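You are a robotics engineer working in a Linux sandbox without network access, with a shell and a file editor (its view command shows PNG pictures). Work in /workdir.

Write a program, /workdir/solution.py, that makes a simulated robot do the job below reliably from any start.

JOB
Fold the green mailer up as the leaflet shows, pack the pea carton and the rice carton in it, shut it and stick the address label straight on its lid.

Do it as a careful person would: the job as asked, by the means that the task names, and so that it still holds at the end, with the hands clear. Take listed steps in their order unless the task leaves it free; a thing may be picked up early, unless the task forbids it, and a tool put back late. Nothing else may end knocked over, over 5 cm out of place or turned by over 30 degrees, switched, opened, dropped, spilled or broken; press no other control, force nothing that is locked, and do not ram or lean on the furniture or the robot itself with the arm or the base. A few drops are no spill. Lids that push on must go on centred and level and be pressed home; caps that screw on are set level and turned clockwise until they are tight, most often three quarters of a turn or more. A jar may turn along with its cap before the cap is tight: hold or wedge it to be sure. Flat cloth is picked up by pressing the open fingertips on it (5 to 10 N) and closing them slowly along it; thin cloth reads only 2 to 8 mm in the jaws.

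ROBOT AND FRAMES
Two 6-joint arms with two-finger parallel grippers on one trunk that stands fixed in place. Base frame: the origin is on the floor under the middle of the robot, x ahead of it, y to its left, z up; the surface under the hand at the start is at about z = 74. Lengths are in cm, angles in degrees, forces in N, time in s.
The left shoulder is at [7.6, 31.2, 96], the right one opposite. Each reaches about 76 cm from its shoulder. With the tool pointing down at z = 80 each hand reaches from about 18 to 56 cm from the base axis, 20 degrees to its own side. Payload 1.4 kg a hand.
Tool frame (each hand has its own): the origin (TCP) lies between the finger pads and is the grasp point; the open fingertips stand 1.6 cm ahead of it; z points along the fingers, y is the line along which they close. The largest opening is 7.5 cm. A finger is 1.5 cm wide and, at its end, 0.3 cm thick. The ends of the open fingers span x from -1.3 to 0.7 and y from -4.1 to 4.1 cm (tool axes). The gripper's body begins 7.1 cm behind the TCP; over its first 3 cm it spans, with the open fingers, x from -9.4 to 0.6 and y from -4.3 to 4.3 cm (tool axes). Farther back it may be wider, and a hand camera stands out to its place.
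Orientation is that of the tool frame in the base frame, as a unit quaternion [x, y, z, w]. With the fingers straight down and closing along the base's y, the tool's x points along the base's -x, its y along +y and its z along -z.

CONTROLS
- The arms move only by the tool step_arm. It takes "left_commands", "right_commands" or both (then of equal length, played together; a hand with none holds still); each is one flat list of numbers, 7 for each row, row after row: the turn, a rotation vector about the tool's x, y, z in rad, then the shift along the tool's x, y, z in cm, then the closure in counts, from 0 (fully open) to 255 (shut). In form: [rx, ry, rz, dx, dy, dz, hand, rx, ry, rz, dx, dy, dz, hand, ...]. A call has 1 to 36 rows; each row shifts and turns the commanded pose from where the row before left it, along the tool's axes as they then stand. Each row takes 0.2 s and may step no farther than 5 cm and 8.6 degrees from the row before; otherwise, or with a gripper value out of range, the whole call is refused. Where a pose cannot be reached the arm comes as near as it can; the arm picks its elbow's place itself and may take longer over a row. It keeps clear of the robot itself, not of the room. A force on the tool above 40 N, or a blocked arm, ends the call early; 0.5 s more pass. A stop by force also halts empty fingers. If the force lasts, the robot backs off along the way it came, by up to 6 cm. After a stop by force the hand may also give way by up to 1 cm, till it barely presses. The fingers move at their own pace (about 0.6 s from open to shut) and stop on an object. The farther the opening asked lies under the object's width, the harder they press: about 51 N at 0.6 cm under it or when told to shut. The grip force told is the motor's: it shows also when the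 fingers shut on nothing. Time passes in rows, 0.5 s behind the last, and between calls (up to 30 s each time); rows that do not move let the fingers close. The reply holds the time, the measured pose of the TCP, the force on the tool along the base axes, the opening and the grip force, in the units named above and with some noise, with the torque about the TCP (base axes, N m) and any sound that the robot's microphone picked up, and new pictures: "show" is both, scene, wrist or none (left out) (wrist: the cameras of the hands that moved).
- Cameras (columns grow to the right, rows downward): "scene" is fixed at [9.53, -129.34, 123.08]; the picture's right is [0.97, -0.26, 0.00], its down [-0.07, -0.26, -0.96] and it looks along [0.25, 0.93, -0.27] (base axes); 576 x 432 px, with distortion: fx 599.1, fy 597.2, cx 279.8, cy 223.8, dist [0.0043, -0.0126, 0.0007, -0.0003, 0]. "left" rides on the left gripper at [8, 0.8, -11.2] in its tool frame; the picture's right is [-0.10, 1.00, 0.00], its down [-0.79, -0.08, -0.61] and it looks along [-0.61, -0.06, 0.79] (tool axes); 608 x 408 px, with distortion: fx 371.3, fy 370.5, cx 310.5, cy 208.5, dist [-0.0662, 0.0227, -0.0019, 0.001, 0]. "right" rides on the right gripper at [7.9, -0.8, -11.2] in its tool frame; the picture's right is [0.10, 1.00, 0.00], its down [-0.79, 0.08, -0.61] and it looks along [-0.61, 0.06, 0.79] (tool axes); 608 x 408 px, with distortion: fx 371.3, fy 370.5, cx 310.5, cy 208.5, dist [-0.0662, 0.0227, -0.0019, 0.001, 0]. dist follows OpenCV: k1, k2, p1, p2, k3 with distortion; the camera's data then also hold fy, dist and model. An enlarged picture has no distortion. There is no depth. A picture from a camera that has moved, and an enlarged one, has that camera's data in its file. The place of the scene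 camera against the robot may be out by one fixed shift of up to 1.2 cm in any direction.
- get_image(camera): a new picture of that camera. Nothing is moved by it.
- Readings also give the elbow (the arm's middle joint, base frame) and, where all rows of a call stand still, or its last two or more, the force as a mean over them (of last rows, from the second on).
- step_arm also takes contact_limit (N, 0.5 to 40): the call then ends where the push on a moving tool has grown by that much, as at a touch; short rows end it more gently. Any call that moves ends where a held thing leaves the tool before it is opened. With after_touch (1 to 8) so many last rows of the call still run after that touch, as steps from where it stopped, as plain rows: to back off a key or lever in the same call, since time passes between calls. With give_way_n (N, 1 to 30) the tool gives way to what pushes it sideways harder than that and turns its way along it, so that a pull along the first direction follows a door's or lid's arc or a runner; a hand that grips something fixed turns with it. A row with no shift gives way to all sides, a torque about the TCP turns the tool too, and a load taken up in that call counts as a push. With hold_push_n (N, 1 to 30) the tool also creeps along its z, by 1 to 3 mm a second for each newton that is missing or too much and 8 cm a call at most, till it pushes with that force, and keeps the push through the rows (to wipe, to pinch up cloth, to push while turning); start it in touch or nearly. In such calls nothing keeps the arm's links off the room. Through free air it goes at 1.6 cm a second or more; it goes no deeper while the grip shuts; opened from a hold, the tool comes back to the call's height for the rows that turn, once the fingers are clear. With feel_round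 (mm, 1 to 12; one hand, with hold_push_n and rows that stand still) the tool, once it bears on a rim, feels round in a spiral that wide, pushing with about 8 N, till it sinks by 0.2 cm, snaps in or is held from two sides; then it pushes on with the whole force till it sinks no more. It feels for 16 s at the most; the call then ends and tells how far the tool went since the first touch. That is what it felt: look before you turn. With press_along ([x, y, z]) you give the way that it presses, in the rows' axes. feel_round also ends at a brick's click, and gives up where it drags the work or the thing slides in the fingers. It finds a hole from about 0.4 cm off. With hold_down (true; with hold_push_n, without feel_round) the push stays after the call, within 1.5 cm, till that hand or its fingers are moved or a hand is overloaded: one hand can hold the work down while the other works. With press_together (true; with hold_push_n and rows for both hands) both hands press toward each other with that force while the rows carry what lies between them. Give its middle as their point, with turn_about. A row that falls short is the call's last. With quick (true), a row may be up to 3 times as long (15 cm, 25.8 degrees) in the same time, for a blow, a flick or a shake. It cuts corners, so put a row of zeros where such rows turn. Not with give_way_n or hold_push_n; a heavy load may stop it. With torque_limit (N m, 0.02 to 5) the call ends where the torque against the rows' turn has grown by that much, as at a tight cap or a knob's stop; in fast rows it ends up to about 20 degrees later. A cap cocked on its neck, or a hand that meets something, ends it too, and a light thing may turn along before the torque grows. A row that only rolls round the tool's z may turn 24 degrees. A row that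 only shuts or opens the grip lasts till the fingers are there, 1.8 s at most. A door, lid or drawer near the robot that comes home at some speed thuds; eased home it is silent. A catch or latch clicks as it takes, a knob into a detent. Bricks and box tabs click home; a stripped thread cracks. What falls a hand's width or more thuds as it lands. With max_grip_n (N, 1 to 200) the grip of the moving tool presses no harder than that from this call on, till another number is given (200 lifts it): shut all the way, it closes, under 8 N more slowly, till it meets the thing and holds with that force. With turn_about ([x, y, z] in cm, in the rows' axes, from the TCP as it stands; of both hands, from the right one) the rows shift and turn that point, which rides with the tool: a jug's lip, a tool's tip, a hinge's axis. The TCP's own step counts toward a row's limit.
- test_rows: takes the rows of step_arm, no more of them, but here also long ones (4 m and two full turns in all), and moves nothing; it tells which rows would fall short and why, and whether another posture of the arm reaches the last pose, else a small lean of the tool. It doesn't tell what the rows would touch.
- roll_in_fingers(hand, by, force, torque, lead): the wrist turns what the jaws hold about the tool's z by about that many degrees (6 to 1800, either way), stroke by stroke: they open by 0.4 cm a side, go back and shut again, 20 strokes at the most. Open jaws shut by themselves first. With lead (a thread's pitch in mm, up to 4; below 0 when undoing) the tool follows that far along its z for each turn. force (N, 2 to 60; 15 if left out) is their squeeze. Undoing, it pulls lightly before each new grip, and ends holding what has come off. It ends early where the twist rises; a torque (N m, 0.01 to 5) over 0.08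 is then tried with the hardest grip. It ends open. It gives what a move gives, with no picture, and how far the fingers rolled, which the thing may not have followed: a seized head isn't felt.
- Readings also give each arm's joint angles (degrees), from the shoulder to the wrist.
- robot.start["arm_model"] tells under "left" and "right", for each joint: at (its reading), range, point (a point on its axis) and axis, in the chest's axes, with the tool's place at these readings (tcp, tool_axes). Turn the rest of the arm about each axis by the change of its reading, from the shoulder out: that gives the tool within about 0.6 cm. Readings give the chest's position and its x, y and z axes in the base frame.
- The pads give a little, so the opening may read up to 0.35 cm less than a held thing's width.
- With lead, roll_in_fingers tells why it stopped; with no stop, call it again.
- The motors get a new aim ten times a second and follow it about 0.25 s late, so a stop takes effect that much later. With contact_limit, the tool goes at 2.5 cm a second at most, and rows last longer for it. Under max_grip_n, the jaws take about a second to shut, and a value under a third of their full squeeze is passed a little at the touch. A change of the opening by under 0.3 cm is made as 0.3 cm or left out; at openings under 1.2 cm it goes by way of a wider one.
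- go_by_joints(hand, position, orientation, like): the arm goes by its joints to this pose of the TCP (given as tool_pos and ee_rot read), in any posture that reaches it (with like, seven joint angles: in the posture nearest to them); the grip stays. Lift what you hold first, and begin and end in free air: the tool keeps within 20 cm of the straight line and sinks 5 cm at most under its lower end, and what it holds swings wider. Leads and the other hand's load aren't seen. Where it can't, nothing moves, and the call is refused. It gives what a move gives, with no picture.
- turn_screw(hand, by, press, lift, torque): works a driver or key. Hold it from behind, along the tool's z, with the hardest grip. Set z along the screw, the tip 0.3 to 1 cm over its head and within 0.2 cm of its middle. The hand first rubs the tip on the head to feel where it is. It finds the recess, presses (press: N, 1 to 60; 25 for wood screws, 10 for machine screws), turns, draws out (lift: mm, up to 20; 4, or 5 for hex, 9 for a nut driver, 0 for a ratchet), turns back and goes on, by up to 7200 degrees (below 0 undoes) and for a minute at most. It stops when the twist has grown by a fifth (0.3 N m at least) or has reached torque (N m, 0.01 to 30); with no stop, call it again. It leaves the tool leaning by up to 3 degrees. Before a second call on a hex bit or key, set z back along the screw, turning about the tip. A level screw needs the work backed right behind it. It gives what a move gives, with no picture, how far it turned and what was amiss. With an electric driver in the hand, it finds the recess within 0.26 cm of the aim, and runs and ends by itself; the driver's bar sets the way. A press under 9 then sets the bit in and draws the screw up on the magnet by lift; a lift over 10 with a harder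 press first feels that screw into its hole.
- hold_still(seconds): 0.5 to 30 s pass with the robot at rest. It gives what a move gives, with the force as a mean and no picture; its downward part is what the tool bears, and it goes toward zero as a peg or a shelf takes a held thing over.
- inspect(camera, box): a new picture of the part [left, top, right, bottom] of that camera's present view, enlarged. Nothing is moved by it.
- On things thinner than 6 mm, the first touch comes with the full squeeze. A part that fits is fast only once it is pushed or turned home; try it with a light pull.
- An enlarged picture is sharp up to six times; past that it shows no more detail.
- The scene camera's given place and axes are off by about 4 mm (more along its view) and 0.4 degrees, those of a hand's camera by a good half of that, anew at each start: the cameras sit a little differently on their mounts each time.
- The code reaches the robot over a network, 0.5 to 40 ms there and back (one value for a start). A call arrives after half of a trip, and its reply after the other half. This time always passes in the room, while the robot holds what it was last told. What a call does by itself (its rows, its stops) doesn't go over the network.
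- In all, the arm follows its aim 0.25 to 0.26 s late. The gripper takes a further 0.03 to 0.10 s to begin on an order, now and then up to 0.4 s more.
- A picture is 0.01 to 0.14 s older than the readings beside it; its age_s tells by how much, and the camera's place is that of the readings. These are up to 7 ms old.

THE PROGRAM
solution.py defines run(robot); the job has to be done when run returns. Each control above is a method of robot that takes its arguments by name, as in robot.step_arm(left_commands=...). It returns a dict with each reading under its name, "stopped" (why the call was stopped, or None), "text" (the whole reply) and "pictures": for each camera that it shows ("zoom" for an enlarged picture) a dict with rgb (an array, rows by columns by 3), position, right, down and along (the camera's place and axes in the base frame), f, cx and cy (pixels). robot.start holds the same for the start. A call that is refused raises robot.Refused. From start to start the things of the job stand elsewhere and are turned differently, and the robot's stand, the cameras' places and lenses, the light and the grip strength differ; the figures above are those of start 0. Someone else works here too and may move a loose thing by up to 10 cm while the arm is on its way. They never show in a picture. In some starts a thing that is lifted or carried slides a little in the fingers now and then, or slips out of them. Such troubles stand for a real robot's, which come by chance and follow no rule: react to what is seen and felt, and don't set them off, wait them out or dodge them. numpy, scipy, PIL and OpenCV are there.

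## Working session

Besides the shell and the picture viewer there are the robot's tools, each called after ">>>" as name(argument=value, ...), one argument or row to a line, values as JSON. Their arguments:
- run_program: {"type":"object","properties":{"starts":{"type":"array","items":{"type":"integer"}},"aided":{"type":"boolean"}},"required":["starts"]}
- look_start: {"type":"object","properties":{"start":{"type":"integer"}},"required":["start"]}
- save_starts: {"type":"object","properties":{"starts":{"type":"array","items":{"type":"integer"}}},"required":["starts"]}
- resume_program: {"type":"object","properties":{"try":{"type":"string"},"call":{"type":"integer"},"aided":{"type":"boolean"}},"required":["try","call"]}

Start 0 reads:
clock: 0.0
left_tool_pos: [25.19, 47.97, 96.4]
left_ee_rot: [-0.002, 1.0, 0.004, -0.002]
left_wrist_force: [0.6, 0.3, 0.7]
left_ft_torque: [-0.02, 0.0, 0.01]
left_width: 7.5
left_grasp_force: 0.0
left_joint angles: [-37.1, 5.3, 0.0, 102.7, 71.9, 90.5, -36.9]
left_elbow: [9.51, 32.71, 122.29]
right_tool_pos: [30.9, -11.96, 96.59]
right_ee_rot: [-0.001, 1.0, 0.001, -0.005]
right_wrist_force: [-0.3, -0.6, 0.4]
right_ft_torque: [0.0, 0.0, -0.02]
right_width: 7.5
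right_grasp_force: 0.1
right_joint angles: [31.4, 16.3, 0.0, 89.2, 75.0, 89.6, 31.3]
right_elbow: [14.0, -25.09, 121.31]
chest position: [-0.02, -0.01, 95.99]
chest axes: [[1.0, 0.0, 0.0], [0.0, 1.0, 0.0], [0.0, 0.0, 1.0]]
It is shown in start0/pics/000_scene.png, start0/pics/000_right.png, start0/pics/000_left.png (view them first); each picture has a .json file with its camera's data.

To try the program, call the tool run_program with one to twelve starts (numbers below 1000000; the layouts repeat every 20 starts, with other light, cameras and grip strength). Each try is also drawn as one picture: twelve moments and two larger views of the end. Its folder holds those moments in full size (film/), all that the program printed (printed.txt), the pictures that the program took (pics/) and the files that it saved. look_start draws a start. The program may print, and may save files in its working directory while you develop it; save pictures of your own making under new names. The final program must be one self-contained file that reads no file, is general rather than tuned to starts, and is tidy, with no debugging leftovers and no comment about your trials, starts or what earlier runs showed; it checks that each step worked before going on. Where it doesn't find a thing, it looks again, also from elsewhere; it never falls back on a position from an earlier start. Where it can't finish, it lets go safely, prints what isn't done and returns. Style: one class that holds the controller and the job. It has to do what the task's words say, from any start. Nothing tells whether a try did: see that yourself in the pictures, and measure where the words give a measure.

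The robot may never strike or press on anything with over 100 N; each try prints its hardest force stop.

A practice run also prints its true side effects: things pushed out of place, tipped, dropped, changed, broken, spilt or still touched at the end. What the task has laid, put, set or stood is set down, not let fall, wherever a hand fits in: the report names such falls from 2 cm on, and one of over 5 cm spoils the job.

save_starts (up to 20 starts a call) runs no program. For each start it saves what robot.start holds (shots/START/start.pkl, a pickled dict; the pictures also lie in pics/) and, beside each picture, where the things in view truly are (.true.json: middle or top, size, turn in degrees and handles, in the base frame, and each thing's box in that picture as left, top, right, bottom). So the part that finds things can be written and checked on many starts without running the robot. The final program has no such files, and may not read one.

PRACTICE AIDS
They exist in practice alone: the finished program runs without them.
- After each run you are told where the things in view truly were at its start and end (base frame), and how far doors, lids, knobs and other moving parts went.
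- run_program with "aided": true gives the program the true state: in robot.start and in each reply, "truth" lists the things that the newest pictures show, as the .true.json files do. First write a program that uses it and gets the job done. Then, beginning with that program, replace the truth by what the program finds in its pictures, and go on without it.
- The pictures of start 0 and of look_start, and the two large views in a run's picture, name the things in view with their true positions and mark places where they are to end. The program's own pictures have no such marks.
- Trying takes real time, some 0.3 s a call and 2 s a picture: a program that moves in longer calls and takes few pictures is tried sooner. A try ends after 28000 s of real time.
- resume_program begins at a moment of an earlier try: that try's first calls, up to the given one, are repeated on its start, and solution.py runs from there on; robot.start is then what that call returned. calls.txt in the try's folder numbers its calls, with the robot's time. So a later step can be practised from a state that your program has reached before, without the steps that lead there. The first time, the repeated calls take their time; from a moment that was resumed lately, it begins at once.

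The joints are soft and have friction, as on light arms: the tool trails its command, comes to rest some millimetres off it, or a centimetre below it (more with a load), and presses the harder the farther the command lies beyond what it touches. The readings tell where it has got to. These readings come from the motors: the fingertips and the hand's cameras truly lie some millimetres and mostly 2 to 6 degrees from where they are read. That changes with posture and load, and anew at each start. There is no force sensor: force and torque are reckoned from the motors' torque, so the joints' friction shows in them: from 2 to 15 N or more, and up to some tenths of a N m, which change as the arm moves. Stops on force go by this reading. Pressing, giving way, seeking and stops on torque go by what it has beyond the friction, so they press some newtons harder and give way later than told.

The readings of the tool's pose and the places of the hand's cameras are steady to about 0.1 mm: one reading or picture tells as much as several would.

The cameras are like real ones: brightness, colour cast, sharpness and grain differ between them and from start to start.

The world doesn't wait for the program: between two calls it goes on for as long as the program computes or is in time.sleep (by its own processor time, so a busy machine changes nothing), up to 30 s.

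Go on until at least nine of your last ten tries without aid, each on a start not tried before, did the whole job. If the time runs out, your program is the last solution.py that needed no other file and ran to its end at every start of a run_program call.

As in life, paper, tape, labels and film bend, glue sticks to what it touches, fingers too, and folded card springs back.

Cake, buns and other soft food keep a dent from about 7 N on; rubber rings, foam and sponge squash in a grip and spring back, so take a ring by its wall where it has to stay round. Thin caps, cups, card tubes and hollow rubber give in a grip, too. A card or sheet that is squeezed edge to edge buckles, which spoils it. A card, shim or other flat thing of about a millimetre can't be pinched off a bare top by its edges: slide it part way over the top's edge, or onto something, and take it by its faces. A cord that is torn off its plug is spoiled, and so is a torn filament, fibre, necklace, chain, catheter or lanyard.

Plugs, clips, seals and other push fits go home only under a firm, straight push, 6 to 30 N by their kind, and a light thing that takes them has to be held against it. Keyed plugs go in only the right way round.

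```bash
cd /workdir; ls -laR . | head -50; cat start0/pics/*.json; nproc; free -g; python3 -V
```

```text
.:
total 16
drwxr-xr-x  4 agent agent 4096 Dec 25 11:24 .
drwxr-xr-x 22 root  root  4096 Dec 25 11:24 ..
drwxr-xr-x  2 agent agent 4096 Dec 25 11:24 pics
drwxr-xr-x  3 agent agent 4096 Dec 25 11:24 start0

./pics:
total 8
drwxr-xr-x 2 agent agent 4096 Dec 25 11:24 .
drwxr-xr-x 4 agent agent 4096 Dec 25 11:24 ..

./start0:
total 12
drwxr-xr-x 3 agent agent 4096 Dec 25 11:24 .
drwxr-xr-x 4 agent agent 4096 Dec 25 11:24 ..
drwxr-xr-x 2 agent agent 4096 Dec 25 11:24 pics

./start0/pics:
total 880
drwxr-xr-x 2 agent agent   4096 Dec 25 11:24 .
drwxr-xr-x 3 agent agent   4096 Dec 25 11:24 ..
-rw-r--r-- 1 agent agent    275 Jan  1  1970 000_left.json
-rw-r--r-- 1 agent agent 276053 Jan  1  1970 000_left.png
-rw-r--r-- 1 agent agent    272 Jan  1  1970 000_right.json
-rw-r--r-- 1 agent agent 296560 Jan  1  1970 000_right.png
-rw-r--r-- 1 agent agent    276 Jan  1  1970 000_scene.json
-rw-r--r-- 1 agent agent 302745 Jan  1  1970 000_scene.png
{"position": [17.21, 48.64, 107.74], "right": [0.0947, 0.9955, 0.0079], "down": [0.7896, -0.0801, 0.6084], "along": [0.6062, -0.0514, -0.7936], "f": 371.3, "cx": 310.5, "cy": 208.5, "fy": 370.5, "dist": [-0.0662, 0.0227, -0.0019, 0.001, 0], "model": "radial", "age_s": 0.035}{"position": [23.07, -12.71, 107.96], "right": [-0.0994, 0.9951, 0.0039], "down": [0.7941, 0.077, 0.603], "along": [0.5996, 0.063, -0.7978], "f": 371.3, "cx": 310.5, "cy": 208.5, "fy": 370.5, "dist": [-0.0662, 0.0227, -0.0019, 0.001, 0], "model": "radial", "age_s": 0.024}{"position": [9.53, -129.34, 123.08], "right": [0.9652, -0.2615, 0.0], "down": [-0.0701, -0.2586, -0.9634], "along": [0.2519, 0.9299, -0.2679], "f": 599.1, "cx": 279.8, "cy": 223.8, "fy": 597.2, "dist":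 [0.0043, -0.0126, 0.0007, -0.0003, 0], "model": "radial", "age_s": 0.035}2
               total        used        free      shared  buff/cache   available
Mem:               3           0           3           0           0           3
Swap:              0           0           0
Python 3.13.15
```

View /workdir/start0/pics/000_scene.png

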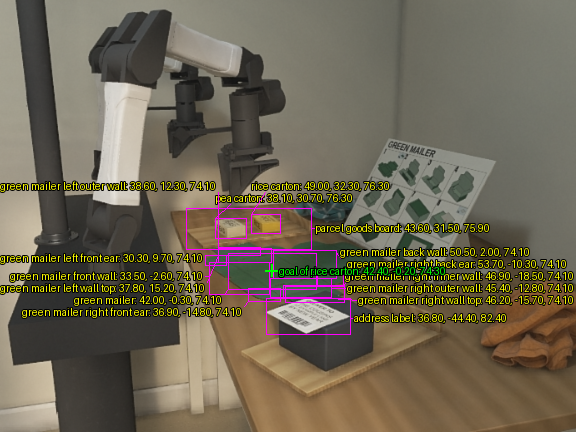

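View /workdir/start0/pics/000_right.png

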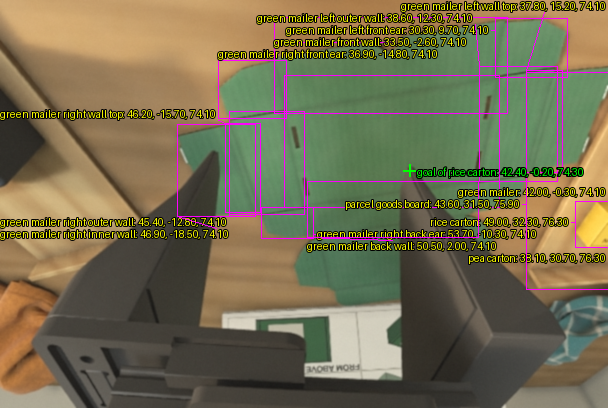

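View /workdir/start0/pics/000_left.png

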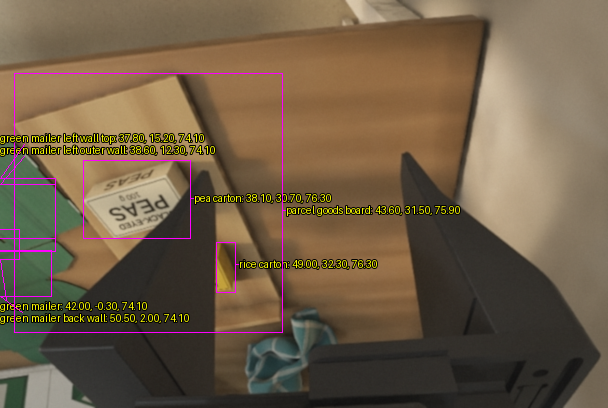

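>>> save_starts(
  starts=[0,1,2,3,4,5,6,7,8,9,10,11,12,13,14,15,16,17,18,19],
)

```text
shots/0: start.pkl, pics/000_scene.true.json, pics/000_right.true.json, pics/000_left.true.json
shots/1: start.pkl, pics/000_scene.true.json, pics/000_right.true.json, pics/000_left.true.json
shots/2: start.pkl, pics/000_scene.true.json, pics/000_right.true.json, pics/000_left.true.json
shots/3: start.pkl, pics/000_scene.true.json, pics/000_right.true.json, pics/000_left.true.json
shots/4: start.pkl, pics/000_scene.true.json, pics/000_right.true.json, pics/000_left.true.json
shots/5: start.pkl, pics/000_scene.true.json, pics/000_right.true.json, pics/000_left.true.json
shots/6: start.pkl, pics/000_scene.true.json, pics/000_right.true.json, pics/000_left.true.json
shots/7: start.pkl, pics/000_scene.true.json, pics/000_right.true.json, pics/000_left.true.json
shots/8: start.pkl, pics/000_scene.true.json, pics/000_right.true.json, pics/000_left.true.json
shots/9: start.pkl, pics/000_scene.true.json, pics/000_right.true.json, pics/000_left.true.json
shots/10: start.pkl, pics/000_scene.true.json, pics/000_right.true.json, pics/000_left.true.json
shots/11: start.pkl, pics/000_scene.true.json, pics/000_right.true.json, pics/000_left.true.json
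shots/12: start.pkl, pics/000_scene.true.json, pics/000_right.true.json, pics/000_left.true.json
shots/13: start.pkl, pics/000_scene.true.json, pics/000_right.true.json, pics/000_left.true.json
shots/14: start.pkl, pics/000_scene.true.json, pics/000_right.true.json, pics/000_left.true.json
shots/15: start.pkl, pics/000_scene.true.json, pics/000_right.true.json, pics/000_left.true.json
shots/16: start.pkl, pics/000_scene.true.json, pics/000_right.true.json, pics/000_left.true.json
shots/17: start.pkl, pics/000_scene.true.json, pics/000_right.true.json, pics/000_left.true.json
shots/18: start.pkl, pics/000_scene.true.json, pics/000_right.true.json, pics/000_left.true.json
shots/19: start.pkl, pics/000_scene.true.json, pics/000_right.true.json, pics/000_left.true.json
```

```bash
cd /workdir; ls -R shots/0; cat shots/0/pics/000_scene.true.json; echo; cat shots/0/pics/000_right.true.json; echo; python3 -c "
import pickle
d=pickle.load(open('shots/0/start.pkl','rb'))
for k,v in d.items():
    if k=='pictures':
        for c,p in v.items(): print(c,{a:(b if a!='rgb' else b.shape) for a,b in p.items()})
    else: print(k,':',v)
"
```

```text
shots/0:
pics
start.pkl

shots/0/pics:
000_left.json
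000_left.png
000_left.true.json
000_right.json
000_right.png
000_right.true.json
000_scene.json
000_scene.png
000_scene.true.json
{"time_s": 0.0, "things": [{"name": "green mailer", "centre": [42.0, -0.3, 74.1], "size": [20.6, 12.3, 0.3], "yaw": -75.0, "tilt": 0, "foot_top_z": [74.0, 74.3], "box": [228, 253, 316, 289]}, {"name": "pea carton", "centre": [38.1, 30.7, 76.3], "size": [9.5, 5.4, 2.8], "yaw": -78.0, "tilt": 0, "foot_top_z": [74.9, 77.7], "box": [215, 218, 246, 238]}, {"name": "green mailer inside", "top": [42.4, -0.2, 74.3], "size": [16.2, 9.6], "yaw": -75.0}, {"name": "rice carton", "centre": [49.0, 32.3, 76.3], "size": [9.5, 5.4, 2.8], "yaw": -85.0, "tilt": 0, "foot_top_z": [74.9, 77.7], "box": [251, 214, 280, 233]}, {"name": "address label", "centre": [36.8, -44.4, 82.4], "size": [10.0, 9.2, 0.0], "yaw": -67.0, "tilt": 0, "foot_top_z": [82.3, 82.5], "box": [266, 298, 350, 334]}, {"name": "green mailer right front ear", "centre": [36.9, -14.8, 74.1], "handles": [[37.9, -16.9, 74.1]], "moves": "turns", "axis": [-0.97, -0.26, 0.0], "pivot": [36.0, -12.2, 74.1], "now": -0.0, "shut_open": [90.0, 0.0], "box": [248, 288, 280, 301]}, {"name": "green mailer front wall", "centre": [33.5, -2.6, 74.1], "moves": "turns", "axis": [-0.26, 0.97, 0.0], "pivot": [36.0, -1.9, 74.1], "now": 0.0, "shut_open": [90.0, 0.0], "box": [209, 262, 269, 294]}, {"name": "green mailer right outer wall", "centre": [45.4, -12.8, 74.1], "moves": "turns", "axis": [-0.97, -0.26, 0.0], "pivot": [44.7, -10.2, 74.1], "now": 0.0, "shut_open": [90.0, 0.0], "box": [270, 278, 331, 297]}, {"name": "green mailer right wall top", "centre": [46.2, -15.7, 74.1], "moves": "turns", "axis": [-0.97, -0.26, 0.0], "pivot": [46.1, -15.4, 74.1], "now": 0.0, "shut_open": [90.0, 0.0], "box": [283, 285, 331, 298]},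 {"name": "green mailer right inner wall", "centre": [46.9, -18.5, 74.1], "handles": [[47.4, -20.3, 74.1]], "moves": "turns", "axis": [-0.97, -0.26, 0.0], "pivot": [46.3, -16.0, 74.1], "now": 0.0, "shut_open": [90.0, 0.0], "box": [285, 286, 344, 302]}, {"name": "green mailer left front ear", "centre": [30.3, 9.7, 74.1], "handles": [[30.1, 12.0, 74.1]], "moves": "turns", "axis": [0.97, 0.26, 0.0], "pivot": [30.8, 7.0, 74.1], "now": -0.0, "shut_open": [90.0, 0.0], "box": [205, 255, 226, 265]}, {"name": "green mailer right back ear", "centre": [53.7, -10.3, 74.1], "handles": [[53.9, -12.5, 74.1]], "moves": "turns", "axis": [-0.97, -0.26, 0.0], "pivot": [53.2, -7.6, 74.1], "now": 0.0, "shut_open": [90.0, 0.0], "box": [317, 273, 343, 285]}, {"name": "green mailer back wall", "centre": [50.5, 2.0, 74.1], "moves": "turns", "axis": [0.26, -0.97, 0.0], "pivot": [47.9, 1.3, 74.1], "now": -0.0, "shut_open": [90.0, 0.0], "box": [273, 250, 336, 278]}, {"name": "green mailer left outer wall", "centre": [38.6, 12.3, 74.1], "moves": "turns", "axis": [0.97, 0.26, 0.0], "pivot": [39.3, 9.7, 74.1], "now": 0.0, "shut_open": [90.0, 0.0], "box": [218, 248, 271, 262]}, {"name": "parcel goods board", "centre": [43.6, 31.5, 75.9], "size": [17.0, 32.0, 3.9], "yaw": -81.0, "tilt": 0, "foot_top_z": [74.0, 77.9], "box": [186, 208, 311, 249]}, {"name": "green mailer left wall top", "centre": [37.8, 15.2, 74.1], "moves": "turns", "axis": [0.97, 0.26, 0.0], "pivot": [37.9, 14.8, 74.1], "now": 0.0, "shut_open": [90.0, 0.0], "box": [218, 247, 260, 255]}]}
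{"time_s": 0.0, "things": [{"name": "green mailer", "centre": [42.0, -0.3, 74.1], "size": [20.6, 12.3, 0.3], "yaw": -75.0, "tilt": 0, "foot_top_z": [74.0, 74.3], "box": [284, 75, 499, 207]}, {"name": "pea carton", "centre": [38.1, 30.7, 76.3], "size": [9.5, 5.4, 2.8], "yaw": -78.0, "tilt": 0, "foot_top_z": [74.9, 77.7], "box": [616, 147, 629, 179]}, {"name": "green mailer inside", "top": [42.4, -0.2, 74.3], "size": [16.2, 9.6], "yaw": -75.0}, {"name": "rice carton", "centre": [49.0, 32.3, 76.3], "size": [9.5, 5.4, 2.8], "yaw": -85.0, "tilt": 0, "foot_top_z": [74.9, 77.7], "box": [575, 201, 629, 247]}, {"name": "address label", "centre": [36.8, -44.4, 82.4], "size": [10.0, 9.2, 0.0], "yaw": -67.0, "tilt": 0, "foot_top_z": [82.3, 82.5]}, {"name": "green mailer right front ear", "centre": [36.9, -14.8, 74.1], "handles": [[37.9, -16.9, 74.1]], "moves": "turns", "axis": [-0.97, -0.26, 0.0], "pivot": [36.0, -12.2, 74.1], "now": -0.0, "shut_open": [90.0, 0.0], "box": [218, 60, 286, 118]}, {"name": "green mailer front wall", "centre": [33.5, -2.6, 74.1], "moves": "turns", "axis": [-0.26, 0.97, 0.0], "pivot": [36.0, -1.9, 74.1], "now": 0.0, "shut_open": [90.0, 0.0], "box": [274, 17, 507, 113]}, {"name": "green mailer right outer wall", "centre": [45.4, -12.8, 74.1], "moves": "turns", "axis": [-0.97, -0.26, 0.0], "pivot": [44.7, -10.2, 74.1], "now": 0.0, "shut_open": [90.0, 0.0], "box": [229, 111, 304, 214]}, {"name": "green mailer right wall top", "centre": [46.2, -15.7, 74.1], "moves": "turns", "axis": [-0.97, -0.26, 0.0], "pivot": [46.1, -15.4, 74.1], "now": 0.0, "shut_open": [90.0, 0.0], "box": [225, 123, 260, 212]}, {"name": "green mailer right inner wall", "centre": [46.9, -18.5, 74.1], "handles": [[47.4, -20.3, 74.1]], "moves": "turns", "axis": [-0.97, -0.26, 0.0], "pivot":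 [46.3, -16.0, 74.1], "now": 0.0, "shut_open": [90.0, 0.0], "box": [177, 124, 255, 216]}, {"name": "green mailer left front ear", "centre": [30.3, 9.7, 74.1], "handles": [[30.1, 12.0, 74.1]], "moves": "turns", "axis": [0.97, 0.26, 0.0], "pivot": [30.8, 7.0, 74.1], "now": -0.0, "shut_open": [90.0, 0.0], "box": [495, 18, 567, 77]}, {"name": "green mailer right back ear", "centre": [53.7, -10.3, 74.1], "handles": [[53.9, -12.5, 74.1]], "moves": "turns", "axis": [-0.97, -0.26, 0.0], "pivot": [53.2, -7.6, 74.1], "now": 0.0, "shut_open": [90.0, 0.0], "box": [261, 207, 313, 238]}, {"name": "green mailer back wall", "centre": [50.5, 2.0, 74.1], "moves": "turns", "axis": [0.26, -0.97, 0.0], "pivot": [47.9, 1.3, 74.1], "now": -0.0, "shut_open": [90.0, 0.0], "box": [307, 181, 478, 237]}, {"name": "green mailer left outer wall", "centre": [38.6, 12.3, 74.1], "moves": "turns", "axis": [0.97, 0.26, 0.0], "pivot": [39.3, 9.7, 74.1], "now": 0.0, "shut_open": [90.0, 0.0], "box": [479, 66, 557, 181]}, {"name": "parcel goods board", "centre": [43.6, 31.5, 75.9], "size": [17.0, 32.0, 3.9], "yaw": -81.0, "tilt": 0, "foot_top_z": [74.0, 77.9], "box": [526, 72, 628, 289]}, {"name": "green mailer left wall top", "centre": [37.8, 15.2, 74.1], "moves": "turns", "axis": [0.97, 0.26, 0.0], "pivot": [37.9, 14.8, 74.1], "now": 0.0, "shut_open": [90.0, 0.0], "box": [526, 70, 562, 172]}]}
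stopped : None
text : clock: 0.0
left_tool_pos: [25.19, 47.97, 96.4]
left_ee_rot: [-0.002, 1.0, 0.004, -0.002]
left_wrist_force: [0.6, 0.3, 0.7]
left_ft_torque: [-0.02, 0.0, 0.01]
left_width: 7.5
left_grasp_force: 0.0
left_joint angles: [-37.1, 5.3, 0.0, 102.7, 71.9, 90.5, -36.9]
left_elbow: [9.51, 32.71, 122.29]
right_tool_pos: [30.9, -11.96, 96.59]
right_ee_rot: [-0.001, 1.0, 0.001, -0.005]
right_wrist_force: [-0.3, -0.6, 0.4]
right_ft_torque: [0.0, 0.0, -0.02]
right_width: 7.5
right_grasp_force: 0.1
right_joint angles: [31.4, 16.3, 0.0, 89.2, 75.0, 89.6, 31.3]
right_elbow: [14.0, -25.09, 121.31]
chest position: [-0.02, -0.01, 95.99]
chest axes: [[1.0, 0.0, 0.0], [0.0, 1.0, 0.0], [0.0, 0.0, 1.0]]
clock : 0.0
left_tool_pos : [25.19, 47.97, 96.4]
left_ee_rot : [-0.002, 1.0, 0.004, -0.002]
left_wrist_force : [0.6, 0.3, 0.7]
left_ft_torque : [-0.02, 0.0, 0.01]
left_width : 7.5
left_grasp_force : 0.0
left_joint angles : [-37.1, 5.3, 0.0, 102.7, 71.9, 90.5, -36.9]
left_elbow : [9.51, 32.71, 122.29]
right_tool_pos : [30.9, -11.96, 96.59]
right_ee_rot : [-0.001, 1.0, 0.001, -0.005]
right_wrist_force : [-0.3, -0.6, 0.4]
right_ft_torque : [0.0, 0.0, -0.02]
right_width : 7.5
right_grasp_force : 0.1
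right_joint angles : [31.4, 16.3, 0.0, 89.2, 75.0, 89.6, 31.3]
right_elbow : [14.0, -25.09, 121.31]
chest position : [-0.02, -0.01, 95.99]
chest axes : [[1.0, 0.0, 0.0], [0.0, 1.0, 0.0], [0.0, 0.0, 1.0]]
scene {'position': array([   9.53, -129.34,  123.08]), 'right': array([ 0.9652, -0.2615,  0.    ]), 'down': array([-0.0701, -0.2586, -0.9634]), 'along': array([ 0.2519,  0.9299, -0.2679]), 'f': 599.1, 'cx': 279.8, 'cy': 223.8, 'fy': 597.2, 'dist': array([ 0.0043, -0.0126,  0.0007, -0.0003,  0.    ]), 'model': 'radial', 'age_s': 0.035, 'rgb': (432, 576, 3)}
right {'position': array([ 23.07, -12.71, 107.96]), 'right': array([-0.0994,  0.9951,  0.0039]), 'down': array([0.7941, 0.077 , 0.603 ]), 'along': array([ 0.5996,  0.063 , -0.7978]), 'f': 371.3, 'cx': 310.5, 'cy': 208.5, 'fy': 370.5, 'dist': array([-0.0662,  0.0227, -0.0019,  0.001 ,  0.    ]), 'model': 'radial', 'age_s': 0.024, 'rgb': (408, 608, 3)}
left {'position': array([ 17.21,  48.64, 107.74]), 'right': array([0.0947, 0.9955, 0.0079]), 'down': array([ 0.7896, -0.0801,  0.6084]), 'along': array([ 0.6062, -0.0514, -0.7936]), 'f': 371.3, 'cx': 310.5, 'cy': 208.5, 'fy': 370.5, 'dist': array([-0.0662,  0.0227, -0.0019,  0.001 ,  0.    ]), 'model': 'radial', 'age_s': 0.035, 'rgb': (408, 608, 3)}
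arm_model : {'left': {'at': [-37.06, 5.31, 0.0, 102.67, 71.88, 90.47, -36.9], 'range': [[-148.0, 173.0], [-88.0, 118.0], [0.0, 0.0], [2.0, 175.0], [-88.0, 88.0], [2.0, 178.0], [-118.0, 118.0]], 'point': [[6.0, 30.0, -4.09], [7.6, 31.2, 0.0], [7.6, 31.2, 0.0], [9.55, 32.68, 26.29], [29.62, 47.83, 24.43], [32.79, 50.23, 17.04], [29.63, 47.88, 13.5]], 'axis': [[0.0, 0.0, -1.0], [-0.6026, 0.7981, 0.0], [0.0, 0.0, 0.0], [-0.6026, 0.7981, 0.0], [-0.6026, 0.7981, 0.0], [0.7981, 0.6026, 0.0023], [0.0031, -0.0079, 1.0]], 'slides': [False, False, False, False, False, False, False], 'tcp': [25.19, 47.97, 0.41], 'tool_axes': [[-1.0, -0.0028, 0.0031], [-0.0028, 1.0, 0.0079], [-0.0031, 0.0079, -1.0]]}, 'right': {'at': [31.43, 16.26, 0.0, 89.22, 74.98, 89.56, 31.33], 'range': [[-148.0, 173.0], [-88.0, 118.0], [0.0, 0.0], [2.0, 175.0], [-88.0, 88.0], [2.0, 178.0], [-118.0, 118.0]], 'point': [[6.0, -30.0, -4.09], [7.71, -28.96, 0.0], [7.71, -28.96, 0.0], [14.01, -25.1, 25.34], [35.53, -11.96, 24.59], [38.85, -9.93, 17.16], [35.44, -11.98, 13.66]], 'axis': [[0.0, 0.0, 1.0], [-0.5214, 0.8533, 0.0], [0.0, 0.0, 0.0], [-0.5214, 0.8533, 0.0], [-0.5214, 0.8533, 0.0], [-0.8533, -0.5214, 0.008], [-0.0108, 0.0024, -0.9999]], 'slides': [False, False, False, False, False, False, False], 'tcp': [30.9, -11.96, 0.61], 'tool_axes': [[-0.9999, -0.0017, 0.0108], [-0.0017, 1.0, 0.0024], [-0.0108, 0.0024, -0.9999]]}}
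```

```bash
cd /workdir; python3 -c "
from PIL import Image
for g in range(2):
    W=Image.new('RGB',(576*3,432*3))
    for i in range(9):
        im=Image.open(f'shots/{g*9+i}/pics/000_scene.png')
        W.paste(im,(576*(i%3),432*(i//3)))
    W.save(f'/tmp/m{g}.png')
"; pip list 2>/dev/null
```

```text
(no output)
```

View /tmp/m0.png

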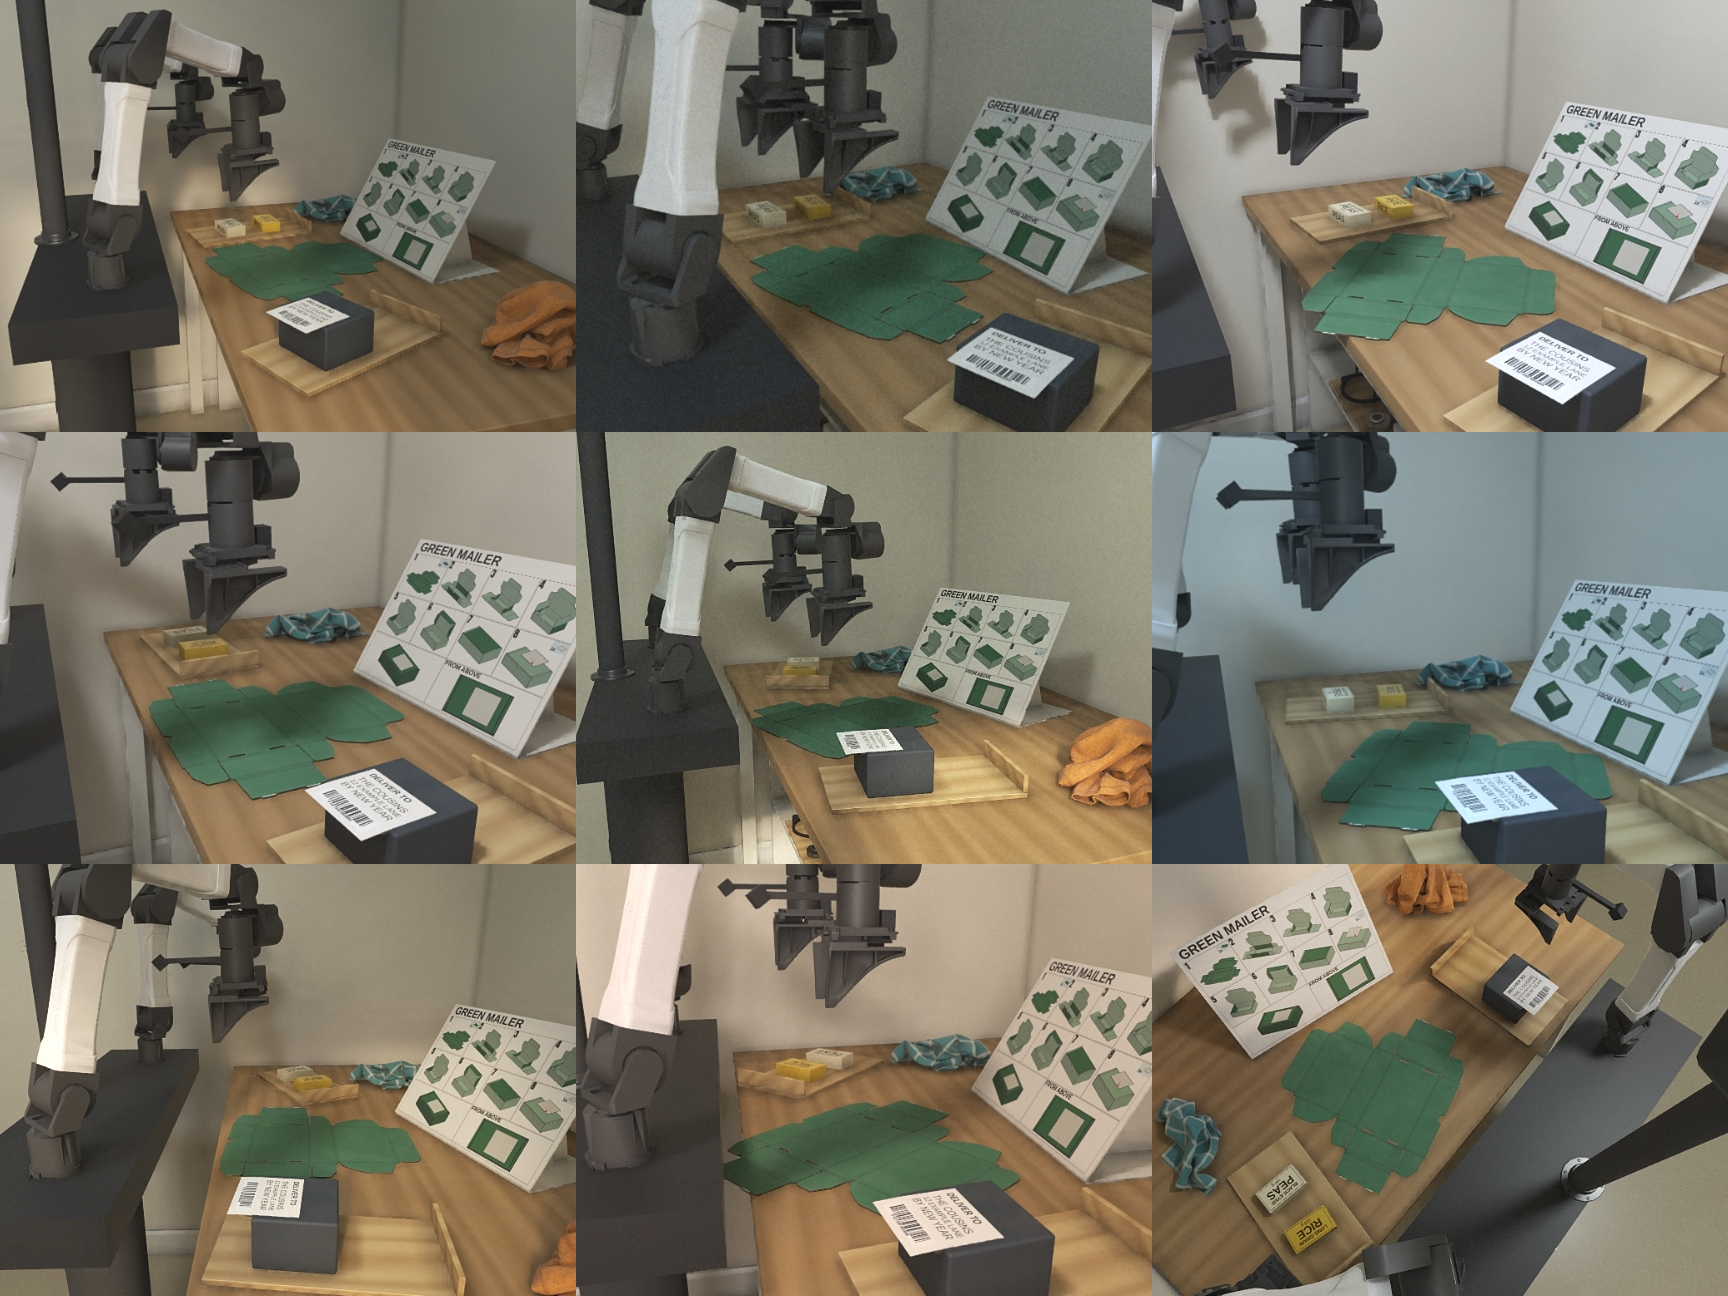

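```bash
cd /workdir; python3 -c "
import json
for s in range(20):
    T={}
    for c in ['scene','left','right']:
        for t in json.load(open(f'shots/{s}/pics/000_{c}.true.json'))['things']: T[t['name']]=t
    import pickle
    d=pickle.load(open(f'shots/{s}/start.pkl','rb'))
    print(s, 'cam',d['pictures']['scene']['position'], d['left_tool_pos'], d['right_tool_pos'], d['chest position'])
    for n,t in T.items():
        if 'moves' in t: continue
        print('    ',n,t.get('centre',t.get('top')),t['size'],t['yaw'])
"; python3 -c "
import cv2, scipy, numpy; print(cv2.__version__, scipy.__version__, numpy.__version__)
import importlib
for m in ['mujoco','matplotlib','torch','sklearn','skimage','numba']:
    print(m, importlib.util.find_spec(m) is not None)
"
```

```text
0 cam [   9.53 -129.34  123.08] [25.19, 47.97, 96.4] [30.9, -11.96, 96.59] [-0.02, -0.01, 95.99]
     green mailer [42.0, -0.3, 74.1] [20.6, 12.3, 0.3] -75.0
     pea carton [38.1, 30.7, 76.3] [9.5, 5.4, 2.8] -78.0
     green mailer inside [42.4, -0.2, 74.3] [16.2, 9.6] -75.0
     rice carton [49.0, 32.3, 76.3] [9.5, 5.4, 2.8] -85.0
     address label [36.8, -44.4, 82.4] [10.0, 9.2, 0.0] -67.0
     parcel goods board [43.6, 31.5, 75.9] [17.0, 32.0, 3.9] -81.0
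1 cam [ -2.43 -84.55 117.32] [31.02, 12.44, 96.61] [30.96, -12.67, 96.58] [-0.02, 0.02, 96.0]
     green mailer [41.4, -4.9, 74.1] [20.6, 12.3, 0.3] -72.0
     pea carton [39.9, 32.5, 76.3] [9.5, 5.4, 2.8] -87.0
     green mailer inside [41.7, -4.8, 74.3] [16.2, 9.6] -72.0
     rice carton [50.9, 32.5, 76.3] [9.5, 5.4, 2.8] -94.0
     address label [38.3, -44.3, 82.4] [10.0, 9.2, 0.0] -71.0
2 cam [ 10.17 -97.6  117.31] [28.07, 43.7, 101.78] [30.12, -14.35, 99.67] [-0.01, -0.02, 96.01]
     green mailer [48.4, -8.8, 74.1] [20.6, 12.3, 0.3] -129.0
     pea carton [51.5, 21.0, 76.3] [9.5, 5.4, 2.8] -82.0
     green mailer inside [48.7, -9.1, 74.3] [16.2, 9.6] -129.0
     rice carton [62.4, 22.0, 76.3] [9.5, 5.4, 2.8] -89.0
     address label [46.7, -54.3, 82.4] [10.0, 9.2, 0.0] -76.0
3 cam [ 14.94 -92.55 116.11] [29.5, 15.81, 99.87] [34.75, -18.79, 96.57] [0.0, -0.0, 96.0]
     green mailer [42.6, -6.7, 74.1] [20.6, 12.3, 0.3] -88.0
     pea carton [46.2, 39.7, 76.3] [9.5, 5.4, 2.8] -172.0
     green mailer inside [43.0, -6.6, 74.3] [16.2, 9.6] -88.0
     rice carton [47.1, 28.8, 76.3] [9.5, 5.4, 2.8] -179.0
     address label [44.4, -45.5, 82.4] [10.0, 9.2, 0.0] -83.0
4 cam [   4.43 -136.05  116.91] [31.92, 9.38, 96.66] [35.19, -23.92, 96.57] [-0.0, 0.01, 96.0]
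     green mailer [38.8, -15.7, 74.1] [20.6, 12.3, 0.3] -68.0
     pea carton [46.8, 37.7, 76.3] [9.5, 5.4, 2.8] 165.0
     green mailer inside [39.2, -15.6, 74.3] [16.2, 9.6] -68.0
     rice carton [43.4, 27.3, 76.3] [9.5, 5.4, 2.8] 158.0
     address label [36.8, -47.6, 82.4] [10.0, 9.2, 0.0] -98.0
5 cam [ 15.13 -82.07 107.12] [28.11, 17.85, 102.98] [26.54, -6.65, 101.35] [-0.0, -0.0, 96.01]
     green mailer [43.8, 0.2, 74.1] [20.6, 12.3, 0.3] -121.0
     pea carton [38.6, 35.6, 76.3] [9.5, 5.4, 2.8] -95.0
     green mailer inside [44.2, 0.0, 74.3] [16.2, 9.6] -121.0
     rice carton [49.5, 34.0, 76.3] [9.5, 5.4, 2.8] -102.0
     address label [40.6, -31.2, 82.4] [10.0, 9.2, 0.0] -94.0
     label feeder [44.3, -31.5, 78.6] [12.0, 11.8, 7.5] -94.0
     parcel goods board [44.1, 34.8, 75.9] [17.0, 32.0, 3.9] -98.0
6 cam [ 33.89 -92.55 116.37] [20.8, 51.4, 96.55] [26.69, -5.42, 100.2] [0.01, -0.01, 95.99]
     green mailer [38.0, 4.1, 74.1] [20.6, 12.3, 0.3] -94.0
     pea carton [44.1, 50.2, 76.3] [9.5, 5.4, 2.8] -154.0
     green mailer inside [38.4, 4.1, 74.3] [16.2, 9.6] -94.0
     rice carton [48.4, 40.1, 76.3] [9.5, 5.4, 2.8] -161.0
     address label [34.8, -32.7, 82.4] [10.0, 9.2, 0.0] -98.0
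     parcel goods board [46.3, 45.1, 75.9] [17.0, 32.0, 3.9] -157.0
7 cam [ 17.81 -92.13 112.49] [28.36, 17.54, 101.28] [31.13, -11.83, 99.76] [0.01, -0.01, 96.0]
     green mailer [35.3, -3.7, 74.1] [20.6, 12.3, 0.3] -147.0
     pea carton [40.9, 38.5, 76.3] [9.5, 5.4, 2.8] 138.0
     green mailer inside [35.5, -4.1, 74.3] [16.2, 9.6] -147.0
     rice carton [33.2, 30.7, 76.3] [9.5, 5.4, 2.8] 131.0
     address label [36.1, -44.1, 82.4] [10.0, 9.2, 0.0] -85.0
     parcel goods board [37.0, 34.6, 75.9] [17.0, 32.0, 3.9] 135.0
8 cam [  9.16  29.41 180.92] [19.73, 52.18, 96.52] [30.43, -38.72, 96.5] [-0.01, 0.0, 96.0]
     green mailer [37.6, 8.3, 74.1] [20.6, 12.3, 0.3] -75.0
     pea carton [43.3, 40.2, 76.3] [9.5, 5.4, 2.8] 82.0
     green mailer inside [38.0, 8.4, 74.3] [16.2, 9.6] -75.0
     rice carton [32.5, 42.3, 76.3] [9.5, 5.4, 2.8] 75.0
     address label [29.2, -31.1, 82.4] [10.0, 9.2, 0.0] -91.0
     label feeder [32.9, -31.2, 78.6] [12.0, 11.8, 7.5] -91.0
     parcel label board [37.8, -31.3, 75.9] [17.0, 32.0, 3.9] -91.0
     parcel goods board [37.9, 41.3, 75.9] [17.0, 32.0, 3.9] 79.0
9 cam [   2.66 -102.36  115.58] [30.92, 11.88, 96.62] [29.64, -15.21, 100.49] [0.01, -0.0, 96.0]
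     green mailer [36.7, -9.1, 74.1] [20.6, 12.3, 0.3] -88.0
     pea carton [38.0, 37.3, 76.3] [9.5, 5.4, 2.8] 162.0
     green mailer inside [37.1, -9.1, 74.3] [16.2, 9.6] -88.0
     rice carton [34.1, 27.0, 76.3] [9.5, 5.4, 2.8] 155.0
     address label [34.0, -52.8, 82.4] [10.0, 9.2, 0.0] -65.0
     parcel goods board [36.1, 32.2, 75.9] [17.0, 32.0, 3.9] 159.0
10 cam [ 30.78 -87.36 113.83] [29.06, 16.14, 98.72] [25.63, -8.94, 99.66] [0.01, 0.01, 96.01]
     green mailer [40.4, -1.9, 74.1] [20.6, 12.3, 0.3] -114.0
     pea carton [37.6, 34.1, 76.3] [9.5, 5.4, 2.8] -84.0
     green mailer inside [40.8, -2.1, 74.3] [16.2, 9.6] -114.0
     rice carton [48.6, 34.7, 76.3] [9.5, 5.4, 2.8] -91.0
     address label [40.6, -35.3, 82.4] [10.0, 9.2, 0.0] -80.0
     parcel goods board [43.1, 34.4, 75.9] [17.0, 32.0, 3.9] -87.0
11 cam [ -3.12 -85.59 117.39] [32.08, 9.9, 96.63] [35.09, -17.99, 96.56] [0.01, -0.0, 96.0]
     green mailer [47.0, -12.1, 74.1] [20.6, 12.3, 0.3] -62.0
     pea carton [47.8, 35.8, 76.3] [9.5, 5.4, 2.8] -155.0
     green mailer inside [47.4, -11.9, 74.3] [16.2, 9.6] -62.0
     rice carton [51.9, 25.6, 76.3] [9.5, 5.4, 2.8] -162.0
     address label [39.5, -47.9, 82.4] [10.0, 9.2, 0.0] -90.0
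12 cam [  1.68 -78.2  116.18] [26.75, 46.15, 102.45] [31.32, -11.5, 99.79] [0.01, 0.01, 95.99]
     green mailer [47.8, -8.0, 74.1] [20.6, 12.3, 0.3] -114.0
     pea carton [52.0, 28.8, 76.3] [9.5, 5.4, 2.8] -85.0
     green mailer inside [48.2, -8.2, 74.3] [16.2, 9.6] -114.0
     rice carton [63.0, 29.1, 76.3] [9.5, 5.4, 2.8] -92.0
     address label [48.2, -39.6, 82.4] [10.0, 9.2, 0.0] -85.0
13 cam [ 38.95 -90.58 128.28] [28.71, 17.03, 100.47] [28.97, -41.84, 96.38] [0.01, 0.02, 96.0]
     green mailer [43.7, -0.7, 74.1] [20.6, 12.3, 0.3] -87.0
     pea carton [46.2, 50.0, 76.3] [9.5, 5.4, 2.8] 139.0
     green mailer inside [44.1, -0.7, 74.3] [16.2, 9.6] -87.0
     rice carton [38.6, 42.1, 76.3] [9.5, 5.4, 2.8] 132.0
     address label [36.0, -38.4, 82.4] [10.0, 9.2, 0.0] -79.0
     label feeder [39.6, -37.7, 78.6] [12.0, 11.8, 7.5] -79.0
     parcel label board [44.4, -36.7, 75.9] [17.0, 32.0, 3.9] -79.0
14 cam [  4.49 -78.47 121.62] [16.28, 53.67, 101.17] [27.11, 2.97, 98.7] [0.02, 0.01, 96.02]
     green mailer [36.1, 15.2, 74.1] [20.6, 12.3, 0.3] -122.0
     pea carton [39.9, 56.7, 76.3] [9.5, 5.4, 2.8] 157.0
     green mailer inside [36.4, 14.9, 74.3] [16.2, 9.6] -122.0
     rice carton [35.1, 46.8, 76.3] [9.5, 5.4, 2.8] 150.0
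     address label [31.7, -35.3, 82.4] [10.0, 9.2, 0.0] -71.0
     parcel goods board [37.5, 51.7, 75.9] [17.0, 32.0, 3.9] 154.0
15 cam [  15.56 -133.59  121.16] [31.36, 11.49, 96.65] [30.89, -12.36, 96.6] [0.01, 0.0, 96.02]
     green mailer [37.7, -6.8, 74.1] [20.6, 12.3, 0.3] -95.0
     pea carton [41.6, 26.0, 76.3] [9.5, 5.4, 2.8] -85.0
     green mailer inside [38.1, -6.9, 74.3] [16.2, 9.6] -95.0
     rice carton [52.6, 26.4, 76.3] [9.5, 5.4, 2.8] -92.0
     address label [39.0, -48.1, 82.4] [10.0, 9.2, 0.0] -83.0
16 cam [ 24.65 -97.85 128.52] [26.84, 45.33, 96.37] [31.24, -11.32, 96.61] [-0.01, 0.0, 95.99]
     green mailer [42.4, -5.4, 74.1] [20.6, 12.3, 0.3] -112.0
     pea carton [46.8, 26.4, 76.3] [9.5, 5.4, 2.8] -91.0
     green mailer inside [42.8, -5.5, 74.3] [16.2, 9.6] -112.0
     rice carton [57.8, 25.7, 76.3] [9.5, 5.4, 2.8] -98.0
     address label [42.6, -47.6, 82.4] [10.0, 9.2, 0.0] -83.0
17 cam [  8.16 -93.77 113.18] [32.18, 9.48, 96.55] [28.94, -16.94, 102.72] [-0.0, 0.01, 95.99]
     green mailer [38.5, -10.5, 74.1] [20.6, 12.3, 0.3] -77.0
     pea carton [37.9, 25.3, 76.3] [9.5, 5.4, 2.8] -81.0
     green mailer inside [38.9, -10.4, 74.3] [16.2, 9.6] -77.0
     rice carton [48.9, 26.4, 76.3] [9.5, 5.4, 2.8] -88.0
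     address label [38.2, -43.4, 82.4] [10.0, 9.2, 0.0] -81.0
     parcel goods board [43.4, 25.8, 75.9] [17.0, 32.0, 3.9] -84.0
18 cam [  3.81 -85.23 105.8 ] [31.16, 24.08, 96.52] [26.76, -5.77, 96.62] [-0.02, 0.01, 96.01]
     green mailer [36.2, 0.7, 74.1] [20.6, 12.3, 0.3] -134.0
     pea carton [40.9, 46.4, 76.3] [9.5, 5.4, 2.8] 170.0
     green mailer inside [36.5, 0.5, 74.3] [16.2, 9.6] -134.0
     rice carton [38.4, 35.7, 76.3] [9.5, 5.4, 2.8] 163.0
     address label [31.6, -37.1, 82.4] [10.0, 9.2, 0.0] -79.0
     parcel goods board [39.7, 41.1, 75.9] [17.0, 32.0, 3.9] 167.0
19 cam [ 22.76 -81.03 120.84] [30.57, 25.05, 101.51] [27.01, -2.63, 96.61] [-0.01, -0.0, 96.02]
     green mailer [38.3, 8.2, 74.1] [20.6, 12.3, 0.3] -87.0
     pea carton [39.3, 53.1, 76.3] [9.5, 5.4, 2.8] -167.0
     green mailer inside [38.7, 8.2, 74.3] [16.2, 9.6] -87.0
     rice carton [41.1, 42.3, 76.3] [9.5, 5.4, 2.8] -174.0
     address label [36.8, -31.3, 82.4] [10.0, 9.2, 0.0] -93.0
4.12.0 1.16.1 2.3.5
mujoco True
matplotlib False
torch False
sklearn False
skimage False
numba False
```

```bash
cd /workdir; cat > solution.py <<'EOF'
import json
from PIL import Image
def run(robot):
    print(json.dumps(robot.start.get('truth'))[:200])
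    print([m for m in dir(robot) if not m.startswith('_')])
    for i,b in enumerate([[350,100,576,270],[375,110,480,190],[470,110,576,200],[360,160,470,240],[460,160,570,250],[350,200,540,310],[140,220,420,350]]):
        r=robot.inspect(camera='scene',box=b)
        print(r['text'][:300], r['pictures']['zoom']['rgb'].shape, {k:v for k,v in r['pictures']['zoom'].items() if k!='rgb'})
EOF
python3 -c "
import json,numpy as np
T={}
for c in ['scene','left','right']:
    for t in json.load(open(f'shots/8/pics/000_{c}.true.json'))['things']: T[t['name']]=t
m=T['green mailer']; a=np.radians(m['yaw']+90); c=np.array(m['centre'])
R=np.array([[np.cos(a),-np.sin(a),0],[np.sin(a),np.cos(a),0],[0,0,1]])
for n,t in T.items():
    if 'moves' in t:
        print(n, 'c',np.round(R.T@(np.array(t['centre'])-c),1),'piv',np.round(R.T@(np.array(t['pivot'])-c),1),'ax',np.round(R.T@np.array(t['axis']),1),t['shut_open'],[np.round(R.T@(np.array(h)-c),1) for h in t.get('handles',[])])
    else: print(t)
"
```

```text
{'name': 'green mailer', 'centre': [37.6, 8.3, 74.1], 'size': [20.6, 12.3, 0.3], 'yaw': -75.0, 'tilt': 0, 'foot_top_z': [74.0, 74.3]}
{'name': 'pea carton', 'centre': [43.3, 40.2, 76.3], 'size': [9.5, 5.4, 2.8], 'yaw': 82.0, 'tilt': 0, 'foot_top_z': [74.9, 77.7]}
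{'name': 'green mailer inside', 'top': [38.0, 8.4, 74.3], 'size': [16.2, 9.6], 'yaw': -75.0}
{'name': 'rice carton', 'centre': [32.5, 42.3, 76.3], 'size': [9.5, 5.4, 2.8], 'yaw': 75.0, 'tilt': 0, 'foot_top_z': [74.9, 77.7]}
{'name': 'address label', 'centre': [29.2, -31.1, 82.4], 'size': [10.0, 9.2, 0.0], 'yaw': -91.0, 'tilt': 0, 'foot_top_z': [82.3, 82.5], 'box': [351, -9, 537, 118]}
{'name': 'label feeder', 'centre': [32.9, -31.2, 78.6], 'size': [12.0, 11.8, 7.5], 'yaw': -91.0, 'tilt': 0, 'foot_top_z': [74.9, 82.4], 'box': [328, -8, 532, 171]}
{'name': 'parcel label board', 'centre': [37.8, -31.3, 75.9], 'size': [17.0, 32.0, 3.9], 'yaw': -91.0, 'tilt': 0, 'foot_top_z': [74.0, 77.9], 'box': [293, -9, 458, 253]}
{'name': 'parcel goods board', 'centre': [37.9, 41.3, 75.9], 'size': [17.0, 32.0, 3.9], 'yaw': 79.0, 'tilt': 0, 'foot_top_z': [74.0, 77.9]}
green mailer left inner wall c [ 0.1 18.9  0. ] piv [ 0.1 16.3  0. ] ax [ 1. -0.  0.] [90.0, 0.0] [array([ 0.1, 20.8,  0. ])]
green mailer right inner wall c [ -0.1 -18.9   0. ] piv [ -0.1 -16.2   0. ] ax [-1.  0.  0.] [90.0, 0.0] [array([ -0.1, -20.7,   0. ])]
green mailer left wall top c [ 0.1 16.   0. ] piv [ 0.1 15.7  0. ] ax [ 1. -0.  0.] [90.0, 0.0] []
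green mailer right front ear c [ -8.8 -12.7   0. ] piv [-8.9 -9.9  0. ] ax [-1.  0.  0.] [90.0, 0.0] [array([ -8.3, -14.9,   0. ])]
green mailer right wall top c [ -0.  -15.9   0. ] piv [ -0.  -15.6   0. ] ax [-1.  0.  0.] [90.0, 0.0] []
green mailer left front ear c [-8.6 12.8  0. ] piv [-8.8 10.   0. ] ax [ 1. -0.  0.] [90.0, 0.0] [array([-8.2, 15. ,  0. ])]
green mailer left outer wall c [ 0.1 13.   0. ] piv [ 0.1 10.3  0. ] ax [ 1. -0.  0.] [90.0, 0.0] []
green mailer right outer wall c [ -0.  -12.9   0. ] piv [ -0.1 -10.3   0. ] ax [-1.  0.  0.] [90.0, 0.0] []
```

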